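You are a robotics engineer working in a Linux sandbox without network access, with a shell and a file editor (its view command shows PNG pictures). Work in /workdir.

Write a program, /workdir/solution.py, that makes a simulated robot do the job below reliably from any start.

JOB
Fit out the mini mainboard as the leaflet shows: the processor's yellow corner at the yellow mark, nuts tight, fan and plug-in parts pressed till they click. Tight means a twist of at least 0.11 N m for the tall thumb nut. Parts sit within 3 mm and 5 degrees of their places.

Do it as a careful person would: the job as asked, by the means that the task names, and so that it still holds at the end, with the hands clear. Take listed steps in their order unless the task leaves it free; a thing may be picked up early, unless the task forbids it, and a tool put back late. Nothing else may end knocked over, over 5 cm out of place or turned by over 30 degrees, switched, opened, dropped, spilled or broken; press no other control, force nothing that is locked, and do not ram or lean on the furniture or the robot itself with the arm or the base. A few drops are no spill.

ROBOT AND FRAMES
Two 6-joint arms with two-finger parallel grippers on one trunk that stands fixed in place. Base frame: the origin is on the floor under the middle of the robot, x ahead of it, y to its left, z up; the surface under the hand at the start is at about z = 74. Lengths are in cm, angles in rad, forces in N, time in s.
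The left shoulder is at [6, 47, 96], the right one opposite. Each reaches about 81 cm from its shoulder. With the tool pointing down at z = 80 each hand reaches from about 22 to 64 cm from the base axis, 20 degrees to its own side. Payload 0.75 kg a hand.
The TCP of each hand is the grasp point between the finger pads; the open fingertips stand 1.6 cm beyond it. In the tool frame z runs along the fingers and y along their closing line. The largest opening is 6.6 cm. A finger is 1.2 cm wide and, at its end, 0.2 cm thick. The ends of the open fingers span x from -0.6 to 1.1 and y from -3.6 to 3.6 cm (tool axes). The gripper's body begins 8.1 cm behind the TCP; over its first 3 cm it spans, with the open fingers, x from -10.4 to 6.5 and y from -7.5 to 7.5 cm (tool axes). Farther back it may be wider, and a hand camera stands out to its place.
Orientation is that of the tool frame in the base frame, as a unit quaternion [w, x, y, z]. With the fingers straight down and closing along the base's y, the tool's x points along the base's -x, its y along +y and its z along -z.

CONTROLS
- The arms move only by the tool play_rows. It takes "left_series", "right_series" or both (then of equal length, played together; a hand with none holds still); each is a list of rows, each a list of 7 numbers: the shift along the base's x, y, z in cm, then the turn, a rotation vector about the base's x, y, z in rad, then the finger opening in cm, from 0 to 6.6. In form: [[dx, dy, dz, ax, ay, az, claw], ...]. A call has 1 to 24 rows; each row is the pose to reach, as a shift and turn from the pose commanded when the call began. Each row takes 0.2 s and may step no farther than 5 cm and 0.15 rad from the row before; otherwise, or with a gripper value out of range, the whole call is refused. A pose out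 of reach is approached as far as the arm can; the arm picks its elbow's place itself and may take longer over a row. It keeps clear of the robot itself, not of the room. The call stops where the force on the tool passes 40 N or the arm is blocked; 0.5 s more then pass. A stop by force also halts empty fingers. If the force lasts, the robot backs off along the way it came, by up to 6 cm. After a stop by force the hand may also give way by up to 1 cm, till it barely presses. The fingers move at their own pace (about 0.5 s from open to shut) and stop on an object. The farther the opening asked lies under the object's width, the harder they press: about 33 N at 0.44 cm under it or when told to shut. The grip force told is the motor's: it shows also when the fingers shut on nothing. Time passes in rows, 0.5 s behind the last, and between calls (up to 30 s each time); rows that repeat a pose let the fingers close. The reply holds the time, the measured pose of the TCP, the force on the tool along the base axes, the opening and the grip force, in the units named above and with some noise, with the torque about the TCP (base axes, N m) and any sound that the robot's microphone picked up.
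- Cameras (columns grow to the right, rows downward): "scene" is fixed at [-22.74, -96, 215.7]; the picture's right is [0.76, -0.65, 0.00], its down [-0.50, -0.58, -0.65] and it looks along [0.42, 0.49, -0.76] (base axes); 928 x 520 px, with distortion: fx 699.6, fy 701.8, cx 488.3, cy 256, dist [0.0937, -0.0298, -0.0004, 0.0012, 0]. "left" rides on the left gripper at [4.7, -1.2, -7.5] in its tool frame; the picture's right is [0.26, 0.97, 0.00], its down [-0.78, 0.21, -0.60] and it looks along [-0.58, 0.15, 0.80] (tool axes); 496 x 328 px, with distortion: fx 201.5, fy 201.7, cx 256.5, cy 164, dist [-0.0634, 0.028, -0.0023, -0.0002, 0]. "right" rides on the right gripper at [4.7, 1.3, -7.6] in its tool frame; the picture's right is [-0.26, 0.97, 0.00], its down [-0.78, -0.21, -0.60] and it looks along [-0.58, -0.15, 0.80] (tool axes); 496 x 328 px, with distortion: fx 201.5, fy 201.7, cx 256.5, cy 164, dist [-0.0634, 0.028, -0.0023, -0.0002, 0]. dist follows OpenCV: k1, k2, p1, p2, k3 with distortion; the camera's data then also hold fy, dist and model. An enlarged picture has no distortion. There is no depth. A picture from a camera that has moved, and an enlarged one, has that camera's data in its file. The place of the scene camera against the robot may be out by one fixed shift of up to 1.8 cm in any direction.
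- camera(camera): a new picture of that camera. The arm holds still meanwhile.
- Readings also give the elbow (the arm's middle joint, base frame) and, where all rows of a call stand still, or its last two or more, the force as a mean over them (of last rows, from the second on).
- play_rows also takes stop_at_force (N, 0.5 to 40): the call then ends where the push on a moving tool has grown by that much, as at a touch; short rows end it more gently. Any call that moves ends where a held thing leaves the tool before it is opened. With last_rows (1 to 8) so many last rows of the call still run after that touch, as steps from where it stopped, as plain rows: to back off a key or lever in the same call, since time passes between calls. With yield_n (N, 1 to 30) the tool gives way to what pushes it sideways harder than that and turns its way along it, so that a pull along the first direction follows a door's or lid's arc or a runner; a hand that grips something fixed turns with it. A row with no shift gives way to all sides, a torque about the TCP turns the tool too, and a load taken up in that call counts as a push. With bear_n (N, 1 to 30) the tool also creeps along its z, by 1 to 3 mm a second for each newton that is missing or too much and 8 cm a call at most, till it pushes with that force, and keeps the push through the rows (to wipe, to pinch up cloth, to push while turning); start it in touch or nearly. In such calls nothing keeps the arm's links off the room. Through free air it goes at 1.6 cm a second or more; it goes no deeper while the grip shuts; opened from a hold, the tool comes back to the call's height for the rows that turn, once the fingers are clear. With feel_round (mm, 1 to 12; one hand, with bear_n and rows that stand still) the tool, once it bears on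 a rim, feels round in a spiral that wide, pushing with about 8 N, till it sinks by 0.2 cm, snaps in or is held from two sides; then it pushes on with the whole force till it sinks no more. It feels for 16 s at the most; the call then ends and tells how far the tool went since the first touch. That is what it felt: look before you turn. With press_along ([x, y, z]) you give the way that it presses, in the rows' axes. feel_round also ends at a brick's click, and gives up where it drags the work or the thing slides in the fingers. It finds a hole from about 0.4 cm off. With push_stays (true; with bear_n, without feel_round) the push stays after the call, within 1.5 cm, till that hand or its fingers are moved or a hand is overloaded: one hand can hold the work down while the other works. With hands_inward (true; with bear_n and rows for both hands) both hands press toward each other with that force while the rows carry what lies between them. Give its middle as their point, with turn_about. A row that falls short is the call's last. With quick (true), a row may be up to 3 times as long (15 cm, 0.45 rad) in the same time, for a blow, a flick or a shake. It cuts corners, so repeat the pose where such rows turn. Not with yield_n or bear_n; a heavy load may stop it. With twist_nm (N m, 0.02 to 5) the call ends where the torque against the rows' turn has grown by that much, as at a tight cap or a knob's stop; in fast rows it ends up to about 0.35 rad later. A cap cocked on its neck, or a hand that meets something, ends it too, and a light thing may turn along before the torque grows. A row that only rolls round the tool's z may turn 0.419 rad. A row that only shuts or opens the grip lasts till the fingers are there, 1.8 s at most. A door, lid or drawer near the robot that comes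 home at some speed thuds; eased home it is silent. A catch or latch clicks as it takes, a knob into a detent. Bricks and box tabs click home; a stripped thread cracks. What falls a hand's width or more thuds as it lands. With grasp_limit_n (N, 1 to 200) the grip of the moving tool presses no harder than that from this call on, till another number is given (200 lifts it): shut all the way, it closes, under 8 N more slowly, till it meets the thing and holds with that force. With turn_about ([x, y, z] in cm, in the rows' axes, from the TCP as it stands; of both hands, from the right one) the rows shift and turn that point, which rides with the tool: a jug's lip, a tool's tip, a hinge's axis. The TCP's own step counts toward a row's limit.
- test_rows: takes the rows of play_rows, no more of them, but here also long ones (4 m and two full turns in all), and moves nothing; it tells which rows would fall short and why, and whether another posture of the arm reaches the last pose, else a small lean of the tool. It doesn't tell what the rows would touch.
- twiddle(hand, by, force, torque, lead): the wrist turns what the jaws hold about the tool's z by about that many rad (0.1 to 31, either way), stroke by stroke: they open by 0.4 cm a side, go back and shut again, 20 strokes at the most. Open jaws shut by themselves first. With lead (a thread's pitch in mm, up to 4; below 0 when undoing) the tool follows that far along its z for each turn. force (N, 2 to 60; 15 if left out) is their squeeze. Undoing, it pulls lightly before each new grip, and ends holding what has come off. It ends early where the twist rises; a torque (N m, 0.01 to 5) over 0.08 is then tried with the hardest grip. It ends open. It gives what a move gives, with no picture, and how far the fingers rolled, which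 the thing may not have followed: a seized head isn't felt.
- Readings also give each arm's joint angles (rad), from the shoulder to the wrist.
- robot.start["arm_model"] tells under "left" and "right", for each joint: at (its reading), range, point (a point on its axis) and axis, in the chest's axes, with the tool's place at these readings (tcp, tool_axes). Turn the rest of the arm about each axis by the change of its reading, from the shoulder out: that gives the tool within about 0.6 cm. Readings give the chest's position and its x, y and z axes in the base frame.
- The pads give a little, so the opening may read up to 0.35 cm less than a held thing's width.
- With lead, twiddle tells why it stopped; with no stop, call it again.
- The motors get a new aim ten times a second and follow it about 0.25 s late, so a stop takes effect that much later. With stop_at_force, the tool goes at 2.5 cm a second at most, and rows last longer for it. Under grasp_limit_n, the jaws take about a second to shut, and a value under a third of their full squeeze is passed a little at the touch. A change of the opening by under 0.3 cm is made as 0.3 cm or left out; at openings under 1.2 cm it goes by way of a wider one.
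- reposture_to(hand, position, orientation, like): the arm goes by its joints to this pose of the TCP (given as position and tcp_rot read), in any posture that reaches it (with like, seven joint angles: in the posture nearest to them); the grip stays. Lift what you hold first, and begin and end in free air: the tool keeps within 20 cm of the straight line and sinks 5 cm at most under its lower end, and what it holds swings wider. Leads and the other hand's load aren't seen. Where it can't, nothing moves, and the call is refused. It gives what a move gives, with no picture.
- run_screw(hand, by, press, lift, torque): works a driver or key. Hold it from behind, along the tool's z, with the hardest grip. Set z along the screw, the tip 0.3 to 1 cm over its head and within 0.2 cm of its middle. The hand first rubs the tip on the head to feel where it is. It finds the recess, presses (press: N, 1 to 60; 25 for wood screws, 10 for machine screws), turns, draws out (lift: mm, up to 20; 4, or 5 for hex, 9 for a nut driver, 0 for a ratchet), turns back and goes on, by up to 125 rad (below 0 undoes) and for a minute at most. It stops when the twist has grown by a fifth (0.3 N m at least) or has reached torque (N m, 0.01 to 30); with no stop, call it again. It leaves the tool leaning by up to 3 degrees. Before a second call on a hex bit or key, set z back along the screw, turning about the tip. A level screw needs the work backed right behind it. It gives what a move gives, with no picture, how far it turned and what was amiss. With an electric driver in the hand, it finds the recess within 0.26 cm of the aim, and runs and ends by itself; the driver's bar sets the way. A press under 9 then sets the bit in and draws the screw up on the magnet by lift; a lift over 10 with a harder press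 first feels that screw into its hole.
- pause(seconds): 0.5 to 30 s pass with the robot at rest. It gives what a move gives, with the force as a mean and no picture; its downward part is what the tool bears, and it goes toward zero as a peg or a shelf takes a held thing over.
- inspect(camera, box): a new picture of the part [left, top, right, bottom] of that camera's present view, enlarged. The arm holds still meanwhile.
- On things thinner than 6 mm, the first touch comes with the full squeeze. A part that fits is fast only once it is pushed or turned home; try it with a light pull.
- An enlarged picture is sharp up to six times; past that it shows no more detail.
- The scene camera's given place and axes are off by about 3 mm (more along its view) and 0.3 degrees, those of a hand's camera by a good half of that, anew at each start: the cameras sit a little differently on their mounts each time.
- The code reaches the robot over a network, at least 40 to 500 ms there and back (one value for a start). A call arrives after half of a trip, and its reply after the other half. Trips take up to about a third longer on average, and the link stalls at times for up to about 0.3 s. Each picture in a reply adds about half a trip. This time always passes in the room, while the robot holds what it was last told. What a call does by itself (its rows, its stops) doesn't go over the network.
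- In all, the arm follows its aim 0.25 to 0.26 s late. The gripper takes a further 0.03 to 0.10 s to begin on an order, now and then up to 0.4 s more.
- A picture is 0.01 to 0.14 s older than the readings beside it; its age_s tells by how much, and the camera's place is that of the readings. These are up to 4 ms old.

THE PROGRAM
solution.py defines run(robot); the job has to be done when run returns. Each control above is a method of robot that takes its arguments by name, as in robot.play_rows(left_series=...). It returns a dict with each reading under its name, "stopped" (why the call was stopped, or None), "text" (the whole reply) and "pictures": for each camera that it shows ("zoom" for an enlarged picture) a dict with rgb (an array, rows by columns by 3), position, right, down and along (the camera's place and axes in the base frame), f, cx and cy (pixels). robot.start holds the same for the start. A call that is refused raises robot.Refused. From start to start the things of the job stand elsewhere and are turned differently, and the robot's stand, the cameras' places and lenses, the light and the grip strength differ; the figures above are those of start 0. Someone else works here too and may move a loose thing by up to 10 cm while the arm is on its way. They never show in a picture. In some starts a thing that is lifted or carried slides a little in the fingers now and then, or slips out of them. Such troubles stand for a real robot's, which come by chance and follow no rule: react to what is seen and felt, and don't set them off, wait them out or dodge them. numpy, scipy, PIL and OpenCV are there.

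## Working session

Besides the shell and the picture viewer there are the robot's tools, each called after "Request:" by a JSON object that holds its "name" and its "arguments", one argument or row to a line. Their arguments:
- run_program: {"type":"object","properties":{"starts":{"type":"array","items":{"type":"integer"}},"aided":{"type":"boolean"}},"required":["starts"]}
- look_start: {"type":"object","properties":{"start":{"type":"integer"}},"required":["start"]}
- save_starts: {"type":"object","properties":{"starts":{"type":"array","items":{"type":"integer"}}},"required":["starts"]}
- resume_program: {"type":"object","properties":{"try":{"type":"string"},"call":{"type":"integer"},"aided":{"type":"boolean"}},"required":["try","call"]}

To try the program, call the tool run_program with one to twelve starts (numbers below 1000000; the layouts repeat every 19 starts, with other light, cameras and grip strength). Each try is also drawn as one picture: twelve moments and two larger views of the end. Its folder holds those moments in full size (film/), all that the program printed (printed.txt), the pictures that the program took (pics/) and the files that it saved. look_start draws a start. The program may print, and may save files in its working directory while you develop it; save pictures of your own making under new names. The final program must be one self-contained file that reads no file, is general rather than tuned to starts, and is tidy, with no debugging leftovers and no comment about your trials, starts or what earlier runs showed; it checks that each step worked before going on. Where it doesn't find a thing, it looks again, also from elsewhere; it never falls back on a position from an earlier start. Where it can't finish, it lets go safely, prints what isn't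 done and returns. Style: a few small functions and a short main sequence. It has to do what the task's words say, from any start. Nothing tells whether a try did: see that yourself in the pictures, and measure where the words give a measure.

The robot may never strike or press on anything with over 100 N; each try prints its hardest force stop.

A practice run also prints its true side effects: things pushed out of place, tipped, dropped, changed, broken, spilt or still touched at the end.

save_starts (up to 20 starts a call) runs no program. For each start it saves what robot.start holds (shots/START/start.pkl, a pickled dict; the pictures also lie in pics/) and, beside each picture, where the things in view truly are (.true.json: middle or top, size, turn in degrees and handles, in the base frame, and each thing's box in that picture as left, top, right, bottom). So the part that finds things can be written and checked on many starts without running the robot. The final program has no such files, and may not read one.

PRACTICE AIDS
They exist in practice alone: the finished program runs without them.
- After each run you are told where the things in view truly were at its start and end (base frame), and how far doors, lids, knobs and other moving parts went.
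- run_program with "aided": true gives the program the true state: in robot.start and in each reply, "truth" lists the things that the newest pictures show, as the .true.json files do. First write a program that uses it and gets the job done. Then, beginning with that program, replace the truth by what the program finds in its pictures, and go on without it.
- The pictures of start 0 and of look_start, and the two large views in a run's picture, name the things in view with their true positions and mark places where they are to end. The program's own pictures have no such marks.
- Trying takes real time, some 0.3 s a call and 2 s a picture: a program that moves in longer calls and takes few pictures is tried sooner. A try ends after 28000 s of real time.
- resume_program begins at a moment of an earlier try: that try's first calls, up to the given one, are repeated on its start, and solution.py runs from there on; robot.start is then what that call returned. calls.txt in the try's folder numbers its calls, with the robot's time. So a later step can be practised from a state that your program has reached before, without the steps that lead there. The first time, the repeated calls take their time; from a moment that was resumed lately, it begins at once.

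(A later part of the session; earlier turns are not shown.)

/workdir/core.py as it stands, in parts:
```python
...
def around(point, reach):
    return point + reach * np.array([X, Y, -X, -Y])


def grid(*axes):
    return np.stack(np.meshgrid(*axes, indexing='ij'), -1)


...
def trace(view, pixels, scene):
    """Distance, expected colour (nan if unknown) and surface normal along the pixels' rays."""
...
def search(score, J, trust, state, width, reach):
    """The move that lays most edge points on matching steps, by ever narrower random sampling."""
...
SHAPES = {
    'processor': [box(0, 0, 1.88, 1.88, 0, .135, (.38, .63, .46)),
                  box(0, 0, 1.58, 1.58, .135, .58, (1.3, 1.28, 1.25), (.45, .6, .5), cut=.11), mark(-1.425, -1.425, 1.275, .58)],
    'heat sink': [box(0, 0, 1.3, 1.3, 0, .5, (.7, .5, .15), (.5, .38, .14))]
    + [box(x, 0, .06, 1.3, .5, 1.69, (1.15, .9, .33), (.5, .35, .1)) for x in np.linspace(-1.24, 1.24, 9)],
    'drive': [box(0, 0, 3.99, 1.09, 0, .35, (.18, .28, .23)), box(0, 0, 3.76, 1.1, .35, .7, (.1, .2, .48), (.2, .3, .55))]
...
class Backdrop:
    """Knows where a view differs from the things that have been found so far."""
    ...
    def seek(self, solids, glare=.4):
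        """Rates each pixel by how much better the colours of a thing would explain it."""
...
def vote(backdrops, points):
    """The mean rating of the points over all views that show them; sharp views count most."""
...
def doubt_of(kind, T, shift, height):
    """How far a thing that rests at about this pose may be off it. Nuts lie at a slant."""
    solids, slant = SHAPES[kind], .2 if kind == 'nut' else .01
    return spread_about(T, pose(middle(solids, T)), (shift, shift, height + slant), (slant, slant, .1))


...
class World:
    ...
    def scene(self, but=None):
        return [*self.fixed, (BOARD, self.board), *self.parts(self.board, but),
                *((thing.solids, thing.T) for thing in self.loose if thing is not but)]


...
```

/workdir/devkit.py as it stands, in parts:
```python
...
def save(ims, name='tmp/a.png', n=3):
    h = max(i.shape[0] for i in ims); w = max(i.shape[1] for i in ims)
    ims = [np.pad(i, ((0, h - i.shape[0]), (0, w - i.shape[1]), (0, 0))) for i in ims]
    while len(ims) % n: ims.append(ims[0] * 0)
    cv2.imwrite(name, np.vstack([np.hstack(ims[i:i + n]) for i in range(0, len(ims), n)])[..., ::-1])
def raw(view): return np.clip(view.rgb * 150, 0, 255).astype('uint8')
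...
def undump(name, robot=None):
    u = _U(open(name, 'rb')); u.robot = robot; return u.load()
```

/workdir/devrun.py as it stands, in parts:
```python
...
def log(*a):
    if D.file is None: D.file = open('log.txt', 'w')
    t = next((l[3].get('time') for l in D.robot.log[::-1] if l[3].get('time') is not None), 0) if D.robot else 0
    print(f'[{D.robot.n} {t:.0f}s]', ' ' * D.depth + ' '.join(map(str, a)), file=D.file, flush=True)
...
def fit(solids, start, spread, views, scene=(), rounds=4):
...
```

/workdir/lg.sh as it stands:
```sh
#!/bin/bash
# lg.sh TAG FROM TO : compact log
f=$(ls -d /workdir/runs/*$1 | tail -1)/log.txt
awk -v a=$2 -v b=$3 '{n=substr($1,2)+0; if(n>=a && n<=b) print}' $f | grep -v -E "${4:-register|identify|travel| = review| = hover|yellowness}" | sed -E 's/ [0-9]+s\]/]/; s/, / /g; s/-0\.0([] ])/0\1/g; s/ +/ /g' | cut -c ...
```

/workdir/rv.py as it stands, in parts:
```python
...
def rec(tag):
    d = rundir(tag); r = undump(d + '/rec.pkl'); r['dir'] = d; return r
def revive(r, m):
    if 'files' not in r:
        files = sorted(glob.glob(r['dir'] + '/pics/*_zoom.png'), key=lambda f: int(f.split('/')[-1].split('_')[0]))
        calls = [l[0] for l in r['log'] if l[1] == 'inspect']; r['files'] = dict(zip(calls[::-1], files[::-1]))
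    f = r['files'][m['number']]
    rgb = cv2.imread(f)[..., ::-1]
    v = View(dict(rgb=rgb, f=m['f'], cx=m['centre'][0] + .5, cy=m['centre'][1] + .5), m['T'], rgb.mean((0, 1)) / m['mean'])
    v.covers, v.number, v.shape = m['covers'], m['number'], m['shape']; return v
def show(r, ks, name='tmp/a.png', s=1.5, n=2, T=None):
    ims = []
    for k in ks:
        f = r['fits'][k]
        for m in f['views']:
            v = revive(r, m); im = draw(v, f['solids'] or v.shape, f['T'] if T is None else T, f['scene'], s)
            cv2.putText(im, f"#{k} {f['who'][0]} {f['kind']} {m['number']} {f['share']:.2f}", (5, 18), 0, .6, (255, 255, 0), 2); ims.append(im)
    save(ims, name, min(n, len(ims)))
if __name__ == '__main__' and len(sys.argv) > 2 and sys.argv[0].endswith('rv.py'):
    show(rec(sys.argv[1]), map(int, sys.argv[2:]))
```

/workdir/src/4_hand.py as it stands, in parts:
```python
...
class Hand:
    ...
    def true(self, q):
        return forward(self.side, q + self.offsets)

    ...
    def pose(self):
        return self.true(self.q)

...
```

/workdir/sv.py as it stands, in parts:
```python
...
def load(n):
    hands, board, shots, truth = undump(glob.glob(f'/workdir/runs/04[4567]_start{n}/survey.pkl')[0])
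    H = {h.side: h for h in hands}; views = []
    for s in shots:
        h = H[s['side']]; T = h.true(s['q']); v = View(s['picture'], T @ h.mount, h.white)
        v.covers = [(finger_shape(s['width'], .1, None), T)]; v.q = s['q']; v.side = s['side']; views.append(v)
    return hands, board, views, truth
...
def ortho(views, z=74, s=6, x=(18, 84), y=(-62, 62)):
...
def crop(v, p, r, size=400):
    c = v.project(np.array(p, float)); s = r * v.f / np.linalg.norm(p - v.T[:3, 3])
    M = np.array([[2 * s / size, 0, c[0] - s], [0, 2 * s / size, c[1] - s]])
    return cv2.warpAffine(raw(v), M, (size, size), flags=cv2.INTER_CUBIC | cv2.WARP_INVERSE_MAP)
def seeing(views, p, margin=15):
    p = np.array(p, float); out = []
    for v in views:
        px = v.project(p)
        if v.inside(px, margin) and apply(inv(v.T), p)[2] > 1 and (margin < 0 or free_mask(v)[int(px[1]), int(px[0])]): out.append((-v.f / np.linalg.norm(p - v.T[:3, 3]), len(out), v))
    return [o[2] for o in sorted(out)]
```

View /workdir/tmp/a.png

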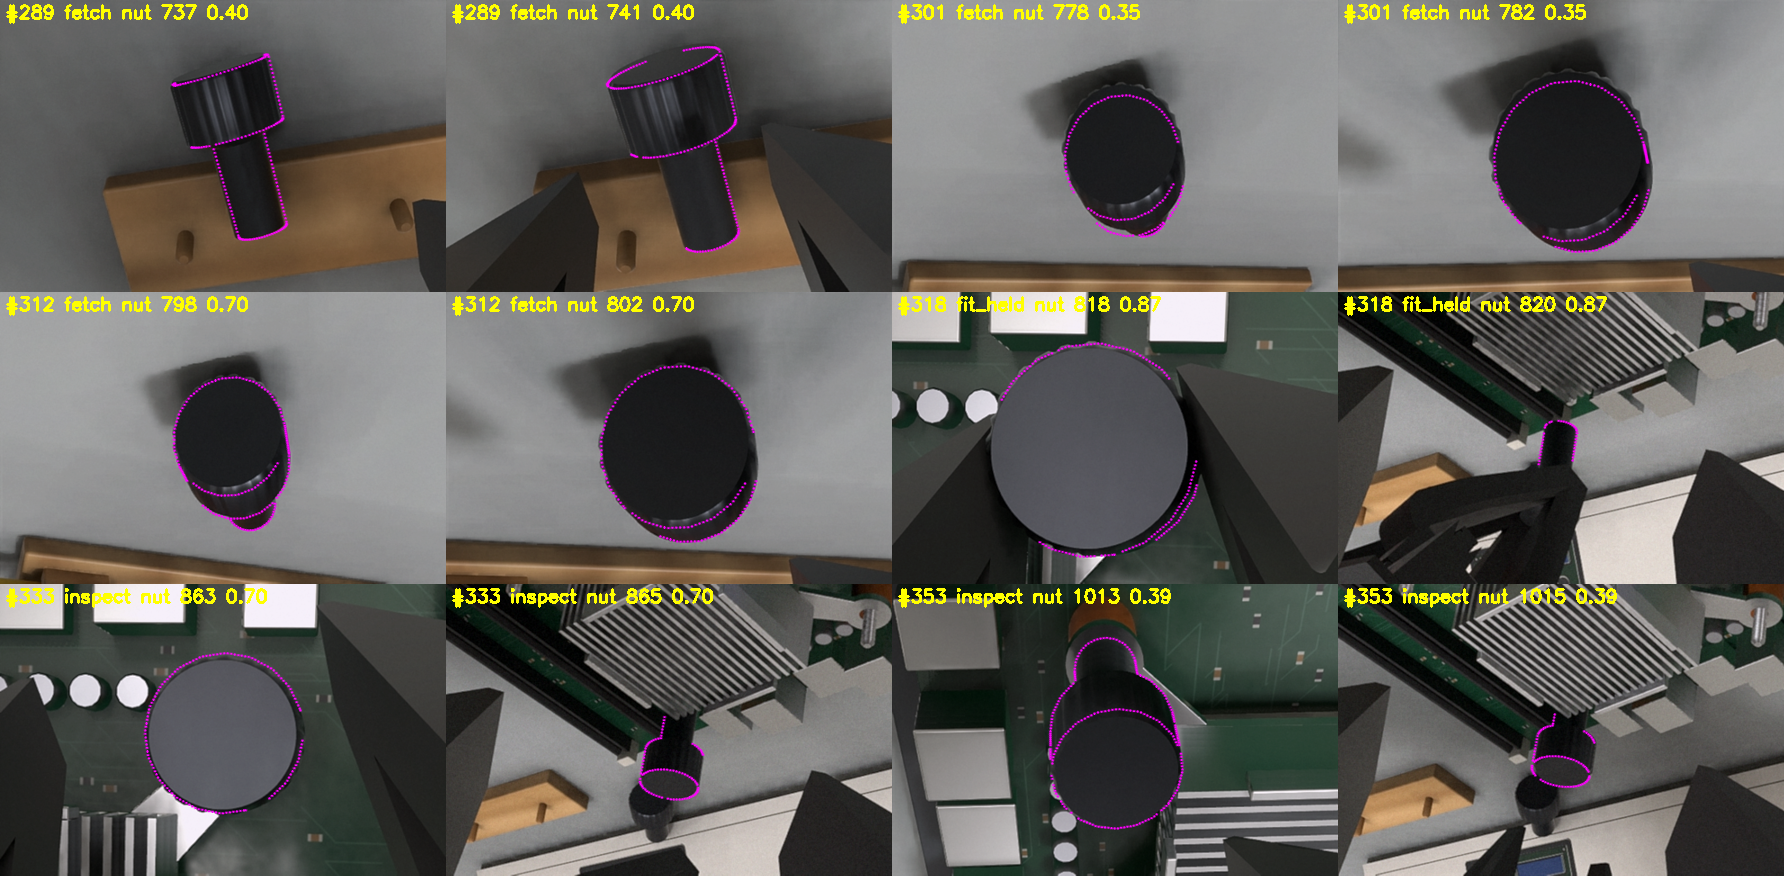

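```bash
cd /workdir && python3 - <<'EOF'
import json,glob,collections
c=collections.Counter()
for n in range(19):
    seen={}
    for f in glob.glob(f'shots/{n}/pics/*.true.json')+glob.glob(f'shots/{n}/*.true.json'):
        d=json.load(open(f)); d=d if isinstance(d,list) else d.get('things',d)
        for t in d:
            if 'nut' in t['name']: seen[tuple(t['centre'])]=(t['centre'][2],t.get('tilt'),t['foot_top_z'][0])
    c.update(seen.values())
print(sorted(c.items()))
EOF
./lg.sh 049_start61 732 1000 | grep -v -E "let_go|settle|push|misplace|grip r|grip l|fit#.*(memory|rack)|= in|withdraw|fetch nut$|hover nut|review right nut|review left nut" | python3 -c "
import sys,re
for l in sys.stdin:
    if 'stroke' in l: continue
    print(l[:120].rstrip())
" | head -60
cat > st.py <<'EOF'
import sys,re,glob
for l in open(glob.glob('/workdir/runs/*'+sys.argv[1])[-1]+'/log.txt'):
    m=re.search(r'stroke (\d+) (\[.*\]) end',l)
    if m:
        v=eval(m[2]); k=[i for i,x in enumerate(v) if x[0]<2.4]
        print(f"{v[k[-1]][1]:.2f}" +('*'*((k[0]+1)//2)) if k else 'none',end=' ')
    elif '= inspect' in l and on: print('h'+l.split()[-1],end=' ')
    elif 'tighten nut' in l: on=1; print('\n'+l.split(']')[0],end=' ')
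    elif '=====' in l: on=0
print()
EOF
python3 st.py 049_start61
```

```text
[((74.9, 78, 73.2), 1), ((74.9, 78, 73.3), 1), ((74.9, 78, 73.4), 2), ((75.0, 90, 73.7), 3), ((75.0, 90, 73.9), 1), ((75.0, 90, 74.0), 45), ((75.2, 65, 73.4), 1), ((75.2, 66, 73.3), 1), ((75.3, 100, 73.9), 1), ((75.3, 100, 74.0), 2), ((75.7, 78, 74.0), 2), ((75.8, 90, 74.6), 2), ((75.8, 90, 74.8), 3), ((76.4, 0, 74.8), 11)]
[732] fit#251 inspect cooler [730 732] share 0.63 moved [-0.05 0.06 0.01] [0 0 0]
[732] ====== fit_part nut cpu 119
[736] fit#254 review nut [736] share 0.79 moved [0.04 0.16 -0.22] [-0.3 -1.2 0.0]
[741] fit#256 fetch nut [737 741] share 0.79 moved [-0.08 0.02 0.22] [0.2 1.2 4.7]
[744] = fetch right
[744] put right -> (False <29.92 -32.90 74.99 y90 t90>)
[744] lay_down right <29.92 -32.90 74.99 y90 t90>
[746] fit#257 fit_held nut [746] share 0.75 moved [0.01 -0.04 0.13] [0.2 -0.5 0.0]
[757] fit#259 review nut [757] share 0.90 moved [-0.37 -0.34 -0.06] [-0.4 2.4 -0.4]
[764] fit#261 fetch nut [758 764] share 0.76 moved [0.04 0.23 0.17] [0.7 -2.3 2.0]
[771] = fetch right
[771] put right -> (True <45.24 8.53 77.37 y44 t0>)
[771] insert right nut <45.24 8.53 77.37 y44 t0>
[781] fit#267 fit_held nut [779 781] share 0.72 moved [-0.11 -0.11 0.22] [0.0 -1.3 0.0]
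[785] peck right <45.08 8.67 76.75 y44 t0> -> [0.152 0.129 1.186]
[787] peck right <45.06 8.63 76.75 y44 t0> -> [0.175 0.081 0.912]
[787] sunk_in right <-5.95 4.95 2.72 y135 t0>
[788] = sunk_in False
[794] peck right <45.02 8.60 76.75 y44 t0> -> [0.12 0.066 1.156]
[799] fit#272 fit_held nut [797 799] share 0.84 moved [0.04 0.04 0.06] [-0.2 -1.9 0.1]
[803] peck right <45.07 8.65 76.78 y44 t0> -> [0.019 0.27 1.293]
[812] peck right <45.12 8.65 76.78 y44 t0> -> [0.154 0.198 1.198]
[819] peck right <45.03 8.62 76.78 y44 t0> -> [0.087 0.121 1.272]
[824] fit#277 fit_held nut [822 824] share 0.82 moved [-0.04 -0.03 -0.01] [-0.1 1.7 0.0]
[835] peck right <45.06 8.60 76.75 y44 t0> -> [0.089 0.237 1.273]
[838] peck right <45.12 8.60 76.75 y44 t0> -> [0.036 0.034 0.894]
[838] sunk_in right <-5.95 4.95 2.72 y135 t0>
[839] = sunk_in True
[842] inspect right nut 0.400 0.870
[846] fit#282 inspect nut [844 846] share 0.79 moved [-0.01 0.01 0.09] [-0.5 -0.2 0.0]
[846] tighten nut
[854] inspect left nut 0.200 1
[858] fit#287 inspect nut [856 858] share 0.63 moved [0.02 0.02 0.2] [-0.8 -1.0 0]
[879] inspect left nut 0.200 1
[883] fit#292 inspect nut [881 883] share 0.63 moved [0.02 0.02 0.01] [-1.0 -0.8 0]
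[904] inspect left nut 0.200 1
[908] fit#297 inspect nut [906 908] share 0.63 moved [0.0 0 -0.16] [-0.6 -0.1 0]
[923] inspect left nut 0.200 1
[927] fit#302 inspect nut [925 927] share 0.69 moved [0.02 0.01 -0.22] [-0.8 -0.8 0.0]
[927] ====== fit_part nut cpu 130
[932] fit#304 review nut [932] share 0.83 moved [-0.73 0.16 0.31] [-0.2 3.9 0.1]
[932] fit#305 review nut [932] share 0.00 moved [-0.6 0.4 -0.05] [1.0 3.7 0.1]
[932] fit#306 review nut [932] share 0.00 moved [0.0 0.0 0.0] [0.0 0.0 0.0]
[932] !! review Setback the nut isn't where it was seen
[939] survey
[993] stock memory<35.35 -9.96 74.62 y88 t0> memory<35.24 -14.17 74.58 y88 t0> peg rack<50.88 -19.72 73.91 y-0 t0> memor
[996] fit#318 review nut [996] share 0.74 moved [-0.35 0.16 0.16] [1.1 4.7 0.2]
[996] fit#319 review nut [996] share 0.00 moved [-0.46 0.29 0.03] [0.7 4.0 0.2]
[996] fit#320 review nut [996] share 0.00 moved [-0.5 0.66 -0.45] [-4.3 -4.2 0]
[996] !! review Setback the nut isn't where it was seen

[846 1093s h0.398 0.06* 0.08 0.06 h0.211 0.03* 0.06 0.06 h0.041 0.27* 0.36 h-0.018 
[1157 1618s h0.420 0.05* 0.04 0.09 0.11 0.10 0.09 0.10 h0.207 0.08* 0.03***** 0.07 0.10* 0.01 0.07 0.04 h0.024 0.10** 0.22 0.13 0.15 h-0.013 
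[1349 2000s h0.446 0.11* 0.06 0.04 h0.250 0.08** 0.08 0.07 h0.053 0.21* 0.19 0.23 h0.016 
[1491 2343s h0.445 0.07* 0.11 0.06 h0.250 0.10* 0.08 0.06 h0.068 0.32* 0.35 0.30 h0.052 
```

```bash
cd /workdir && ./lg.sh 049_start61 2206 2276 "settle|peck|travel" | grep register | cut -c1-110 | head -24; ./lg.sh 049_start61 928 932 xxx | tail -4; cat > t55.py <<'EOF'
exec(open('rv.py').read())
r=rec('049_start61'); ks=[k for k,f in enumerate(r['fits']) if f['n'] in (2245,2247,2246,2248,2244) and f['who'][0]=='register' and len(f['views'])==1][:2]
ks+=[k for k,f in enumerate(r['fits']) if f['who'][0]=='register' and len(f['views'])==1 and 1700<f['n']<1711][:3]
show(r,ks+[304],s=1.2,n=3)
EOF
python3 t55.py
```

```text
[2213] fit#650 register board [2213] share 0.85 moved [0.02 -0.01 0.02] [-0.1 -0.1 -0.1]
[2215] fit#651 register board [2215] share 0.69 moved [-0.08 0.04 0] [0 -0.1 0.0]
[2216] fit#652 register board [2215 2216] share 0.70 moved [0.02 0.0 0.01] [0 0.0 0]
[2217] fit#653 register board [2217] share 0.62 moved [0.1 0.07 0.04] [0 0 -0.1]
[2218] fit#654 register board [2217 2218] share 0.69 moved [0.0 0 0.0] [0 0.0 0.0]
[2231] fit#656 register board [2231] share 0.69 moved [-0.11 0.08 0.31] [-0.1 0.7 0.0]
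[2232] fit#657 register board [2231 2232] share 0.74 moved [0.03 0 0.03] [0 0.1 -0.1]
[2233] fit#658 register board [2233] share 0.58 moved [0.18 0.01 0.06] [-0.1 -0.1 -0.1]
[2234] fit#659 register board [2233 2234] share 0.68 moved [0.0 -0.01 0] [0 0.1 0.0]
[2256] fit#661 register board [2256] share 0.71 moved [0.72 -0.09 0.24] [0.3 0.5 0.1]
[2257] fit#662 register board [2256 2257] share 0.70 moved [0.04 0 -0.02] [-0.1 0.0 0]
[2258] fit#663 register board [2258] share 0.43 moved [-0.59 0.11 0.09] [-0.2 -0.1 -0.3]
[2269] fit#665 register board [2269] share 0.63 moved [0.59 0.09 0.6] [0.6 1.1 0.2]
[2270] fit#666 register board [2269 2270] share 0.61 moved [0.04 -0.01 -0.03] [0 0.0 0.0]
[2271] fit#667 register board [2271] share 0.28 moved [0.96 0.24 0.41] [0.8 0.0 0.3]
[932] fit#305 review nut [932] share 0.00 moved [-0.6 0.4 -0.05] [1.0 3.7 0.1]
[932] fit#306 review nut [932] share 0.00 moved [0.0 0.0 0.0] [0.0 0.0 0.0]
[932] !! review Setback the nut isn't where it was seen
[932] withdraw 
```

View /workdir/tmp/a.png

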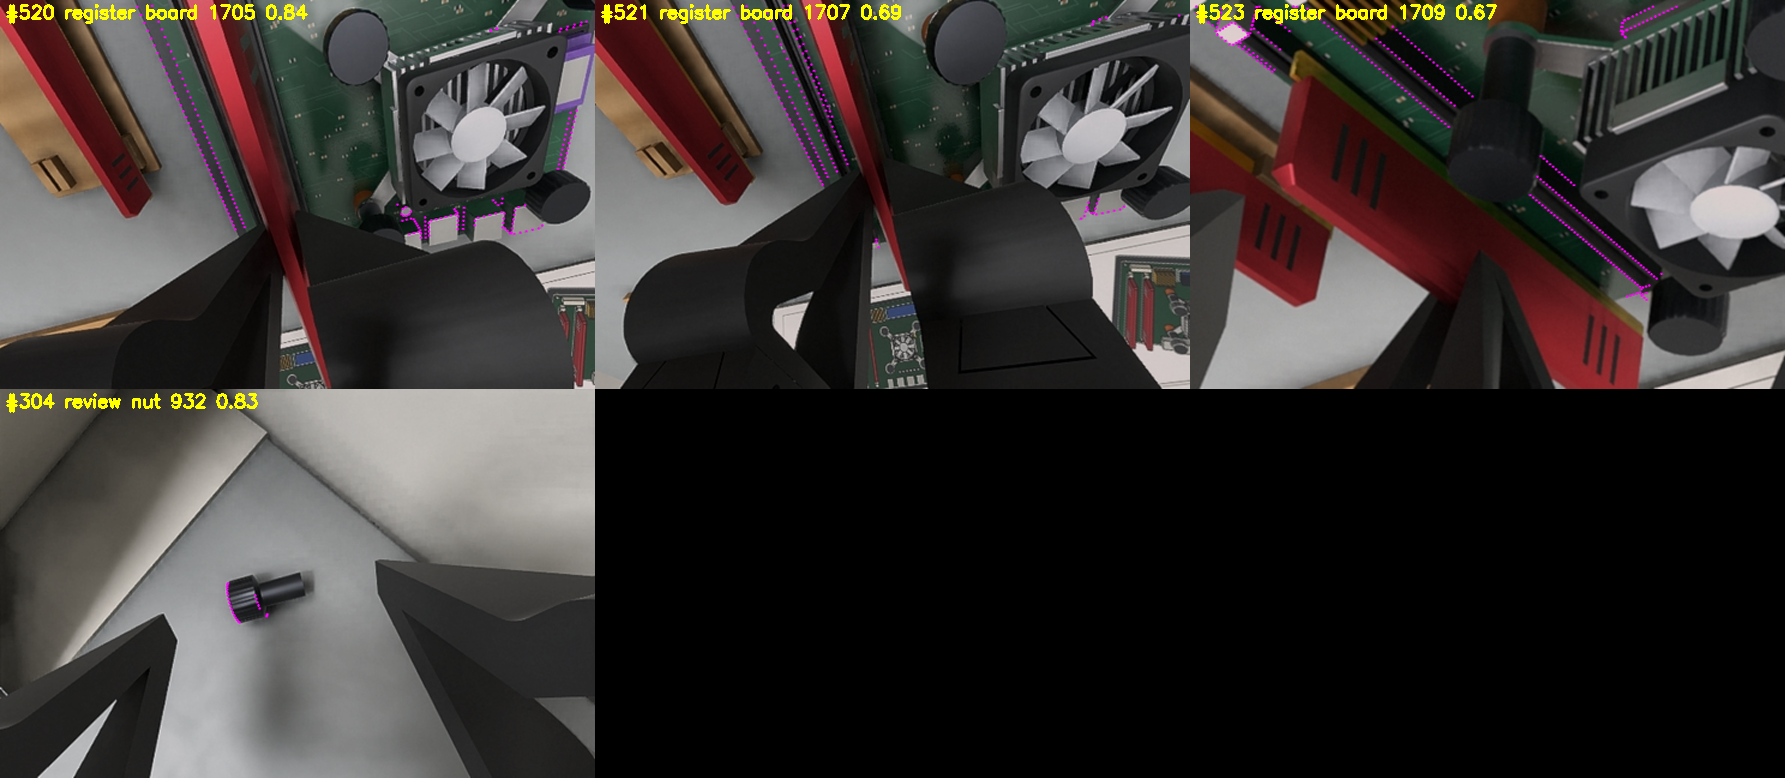

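```bash
cd /workdir && cat > t56.py <<'EOF'
exec(open('rv.py').read())
for tag in '049_start61','049_start57','049_start58':
    r=rec(tag); w=r['world']; print(tag,w.table[:3,3],np.degrees(np.arctan2(w.table[1,0],w.table[0,0])).round(1),w.fixed[2][1][:3,3])
r=rec('049_start61'); f=r['fits'][304]; v=revive(r,f['views'][0]); print(f['T'][:3,3],v.T[:3,3])
px=grid(np.arange(324),np.arange(496))[...,::-1].reshape(-1,2)*1.
im=raw(v).copy()
for k,(S,T) in enumerate(f['scene'][:3]):
    far=trace(v,px,f['scene'][:3])[0]; m=(trace(v,px,[(S,T)])[0]==far)&np.isfinite(far); m=m.reshape(324,496).astype('uint8'); im[cv2.morphologyEx(m,cv2.MORPH_GRADIENT,np.ones((2,2)))>0]=[(255,0,0),(0,255,0),(0,0,255)][k]
ims=[im]
st=[f for f in r['fits'] if f['who'][0]=='furnish'][1]; views=[revive(r,m) for m in st['views']]
exec(open('sv.py').read().split('def free_mask')[1].join(['def free_mask','']).split('def crop')[0])
ims.append(ortho(views)); save(ims,'tmp/a.png',2)
EOF
python3 t56.py; grep stock runs/049_start61/log.txt | head -4 | sed 's/ t[0-9]*>/>/g' | cut -c1-900 | sed 's/.*drive/drive/'
```

```text
049_start61 [24.5   1.75 74.  ] 0.0 [55.07  3.29 74.  ]
049_start57 [29.5  -3.25 74.  ] 0.0 [60.57 -5.04 74.  ]
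049_start58 [25.25  6.5  74.  ] -0.6 [56.09  4.99 74.  ]
[ 69.68 -23.22  75.03] [ 67.02 -27.17  90.01]
drive<33.34 -25.69 74.06 y105> radio<58.70 -33.25 73.99 y134> fan<36.99 34.92 73.94 y32> cooler<45.97 20.52 74.07 y94> stand<30.59 19.00 74.01 y-3> processor<30.57 19.02 75.43 y-93> spacer<36.19 41.10 74.01 y-0> spacer<37.92 16.39 74.00 y0> spacer<45.81 35.80 74.00 y0> spacer<60.45 29.65 74.00 y0> nut<70.11 -23.37 74.86 y-35> nut<47.20 -10.96 74.84 y147> nut<48.35 -32.66 74.87 y-13> nut<50.52 -16.11 75.30 y-34>
drive<33.32 -25.71 74.10 y105> radio<58.53 -33.41 73.99 y135> fan<36.96 34.88 73.94 y32> cooler<45.94 20.47 74.09 y94> stand<30.55 18.96 74.07 y-3> spacer<37.90 16.33 73.98 y0> spacer<36.17 40.99 74.01 y0> spacer<36.17 40.99 74.01 y0> spacer<36.17 40.99 74.01 y0> nut<70.24 -23.35 74.79 y-35> nut<48.37 -32.72 74.81 y-17> nut<47.36 -10.71 74.78 y117> nut<50.49 -16.16 75.34 y-40>
drive<33.32 -25.76 74.12 y105> radio<58.70 -33.28 73.98 y134> fan<36.99 34.88 73.89 y32> cooler<45.96 20.44 74.05 y94> stand<30.55 18.96 74.07 y-3> spacer<36.17 40.96 74.00 y-0> spacer<36.17 40.96 74.00 y-0> spacer<36.17 40.96 74.00 y-0> spacer<36.17 40.96 74.00 y-0> nut<70.32 -23.35 74.66 y-35> nut<47.41 -10.60 74.72 y108> nut<48.41 -32.68 74.79 y-162> nut<50.51 -16.15 75.31 y-41>
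drive<33.32 -25.76 74.14 y105> radio<58.73 -33.29 73.97 y134> fan<36.99 34.85 73.85 y32> cooler<45.98 20.44 74.02 y94> stand<30.58 18.97 74.06 y-3> heat sink<27.58 -21.66 73.97 y136> spacer<36.17 40.95 74.00 y-0> spacer<45.80 35.68 74.01 y0> spacer<37.91 16.32 74.00 y0> spacer<60.44 29.69 74.00 y0> nut<48.45 -32.73 74.77 y-178> nut<70.42 -23.38 74.61 y-32> nut<70.37 -23.40 74.64 y-32> nut<70.39 -23.41 74.63 y-30>
```

View /workdir/tmp/a.png

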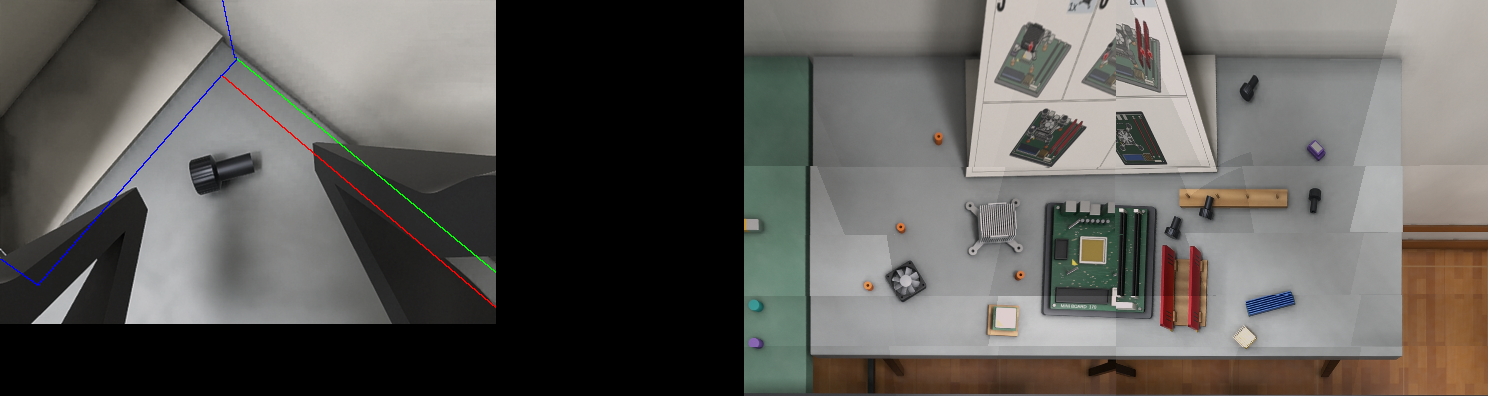

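```bash
cd /workdir && cat >> rv.py <<'EOF'
exec('def free_mask' + open('/workdir/sv.py').read().split('def free_mask')[1])
def survey_views(r): return [revive(r, m) for m in [f for f in r['fits'] if f['who'][0] == 'furnish'][1]['views']]
EOF
python3 - <<'EOF'
s=open('/workdir/rv.py').read()
a=s.index("if __name__"); b=s.index("exec('def free_mask")
open('/workdir/rv.py','w').write(s[:a]+s[b:]+s[a:b])
EOF
cat > t57.py <<'EOF'
exec(open('rv.py').read())
r=rec('049_start61'); views=survey_views(r); p=(27.6,-21.66,75.)
ims=[crop(v,p,4,300) for v in seeing(views,p)]; print([v.number for v in seeing(views,p)])
w=r['world']; w.mounted=[]; w.loose=[]; w.board=undump(r['dir']+'/ck58.pkl').board
T=pose((27.58,-21.66,74),Z*np.radians(136))
for v in seeing(views,p): print(fit(SHAPES['heat sink'],T,doubt_of('heat sink',T,.4,.1),[v],w.scene(),5)[1])
B=[Backdrop(v,w.scene()) for v in views]
for b in B: b.seek(SHAPES['heat sink'])
print(vote(B,around(np.array(p),.7)))
save(ims,'tmp/a.png',5)
EOF
python3 t57.py
```

```text
[95, 96, 90, 88]
0.06548469552261206
0.07711707257899168
0.5006617419443612
0
[-0.21 -0.18 -0.25 -0.53]
```

View /workdir/tmp/a.png

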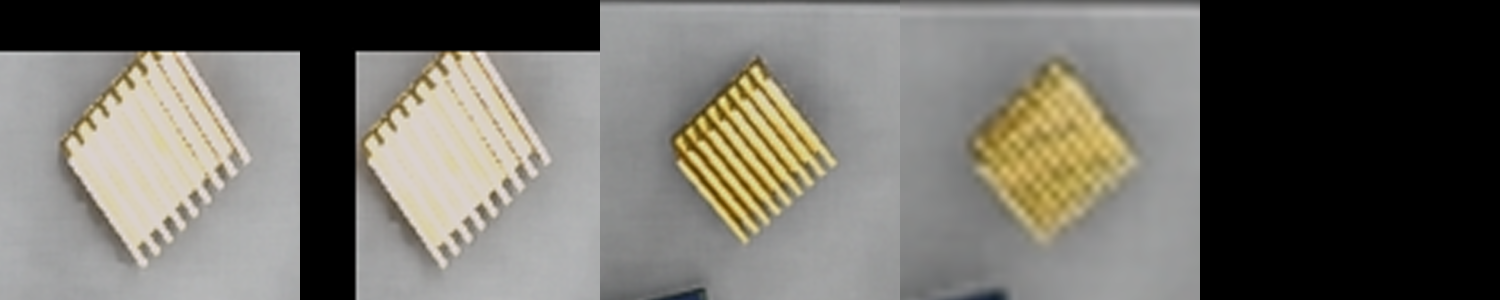

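```bash
cd /workdir && ./lg.sh 049_start61 1578 1668 | grep -v -E "let_go|settle|withdraw|hover|review (l|r)|= fetch|push .0.0" | cut -c1-125; grep -h "grip.* 0 ->" runs/049_start{57,61}/log.txt | awk '{print $7}' | tr '\n' ' '; grep -h -E "fit#.*inspect (spacer|cooler|proc)" runs/049_start{57,61}/log.txt | awk '{$1="";$2="";$3="";$4="";$6="";$7=""; print}' | tr -d ','; cat > t58.py <<'EOF'
exec(open('rv.py').read())
r=rec('049_start61'); ks=[k for k,f in enumerate(r['fits']) if f['kind']=='fan' and f['who'][0] in('fit_held','inspect')][:3]+[k for k,f in enumerate(r['fits']) if f['kind']=='cooler' and f['who'][0] in('inspect')]
show(r,ks,s=.9,n=4)
EOF
python3 t58.py
```

```text
[1578] fit#467 inspect nut [1576 1578] share 0.58 moved [0.01 -0.01 -0.15] [-0.6 0.0 0.0]
[1578] misplacement () <37.73 1.20 76.73 y-91 t0> <37.73 1.19 76.78 y-91 t0> -> (0.011 0.062)
[1578] = inspect 0.052
[1578] ====== fit_part fan cpu 185
[1578] fetch fan
[1582] grip left 6.6 -> 6.61 0.0
[1583] fit#469 review fan [1583] share 1.00 moved [0.07 0.01 0.06] [0.1 0 0.1]
[1585] grip left 5.9 -> 5.9 0.1
[1588] fit#471 fetch fan [1584 1588] share 0.96 moved [-0.01 0.01 0.02] [-0.2 -0.1 0]
[1594] grip left 0 -> 4.88 33.1
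[1595] put left -> (True <41.79 4.90 78.89 y-1 t0>)
[1595] insert left fan <41.79 4.90 78.89 y-1 t0>
[1603] fit#477 fit_held fan [1601 1603] share 0.91 moved [0 0.06 0.14] [-0.3 -0.1 0.1]
[1608] peck left <41.57 4.95 78.89 y-1 t0> -> [0.151 -0.236 0.296]
[1613] peck left <41.52 4.97 78.89 y-1 t0> -> [-0.033 -0.069 0.148]
[1613] sunk_in left <-2.20 1.20 4.89 y90 t0>
[1619] fit#482 fit_held fan [1617 1619] share 0.91 moved [0.01 0.0 0.03] [-0.2 0.1 0.1]
[1619] misplacement <41.59 4.93 78.90 y-1 t0> <41.54 4.95 79.08 y-1 t0> -> (0.055 0.195)
[1619] = sunk_in True
[1621] grip left 5.78 -> 5.78 0.1
[1622] inspect left fan 0.085 0.240
[1626] fit#487 inspect fan [1624 1626] share 0.84 moved [0.07 -0.03 0.14] [2.3 -2.4 -0.3]
[1626] misplacement <41.58 4.91 78.93 y-91 t0> <41.67 4.85 79.16 y-91 t3> -> (0.109 0.428)
[1626] !! inspect Setback the fan doesn't sit on its seat
[1628] grip left 6.6 -> 6.59 0.0
[1630] grip right 3.64 -> 3.64 0.1
[1634] fetch fan
[1636] fit#489 review fan [1636] share 0.87 moved [-0.02 -0.01 -0.08] [0.1 0 0.1]
[1638] grip left 5.9 -> 5.89 0.0
[1641] fit#491 fetch fan [1637 1641] share 0.89 moved [0 0.01 0.03] [0 0 0.0]
[1643] grip left 0 -> 4.9 33.3
[1644] put left -> (True <41.55 4.91 78.89 y179 t0>)
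[1644] insert left fan <41.55 4.91 78.89 y179 t0>
[1652] fit#497 fit_held fan [1650 1652] share 0.89 moved [0.0 0.22 0.14] [-1.9 0.9 0.4]
[1656] peck left <41.58 4.93 78.90 y179 t0> -> [-0.057 0.017 0.177]
[1656] sunk_in left <-2.20 1.20 4.89 y-90 t0>
[1662] fit#502 fit_held fan [1660 1662] share 0.94 moved [0.0 0.01 0.01] [0.0 0.2 0.0]
[1662] misplacement <41.59 4.95 78.90 y179 t0> <41.55 4.98 79.05 y179 t0> -> (0.048 0.157)
[1662] = sunk_in True
[1664] grip left 5.8 -> 5.8 0.1
[1665] inspect left fan 0.085 0.240
3.1 2.5 0.0 2.08 0.0 2.69 2.69 1.12 1.09 1.12 1.12 5.44 1.86 1.86 1.86 3.08 2.48 0.0 2.09 0.0 2.66 1.1 1.12 1.12 1.1 5.44 1.84 1.84 1.85 1.84 1.85 1.84 3.26 1.84 4.88 4.9 0.0 0.58 0.58     processor   share 0.73 moved [0.06 -0.03 0.03] [-0.1 1.3 -0.1]
    spacer   share 0.95 moved [-0.01 0.04 -0.04] [0.2 -0.1 -0.0]
    spacer   share 0.72 moved [0.02 -0.07 -0.02] [0.1 0.3 0.0]
    spacer   share 0.80 moved [-0.02 0.05 -0.04] [0.3 -0.1 -0.0]
    spacer   share 0.90 moved [-0.02 -0.01 -0.04] [0.3 -0.1 0.0]
    cooler   share 0.58 moved [0.03 -0.1 0.01] [0.1 0.0 0.0]
    processor   share 0.85 moved [0.04 -0.05 0.03] [-0.1 0.3 -0.0]
    spacer   share 0.96 moved [-0.03 0.05 -0.05] [0.2 0.0 -0.0]
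    spacer   share 0.91 moved [0.06 -0.03 -0.04] [-0.1 0.1 0.0]
    spacer   share 0.97 moved [-0.06 0.02 -0.04] [0.1 0.0 -0.0]
    spacer   share 0.94 moved [0.03 -0.03 -0.03] [0.2 0.2 0.0]
    cooler   share 0.63 moved [-0.05 0.06 0.01] [-0.0 -0.0 -0.0]
```

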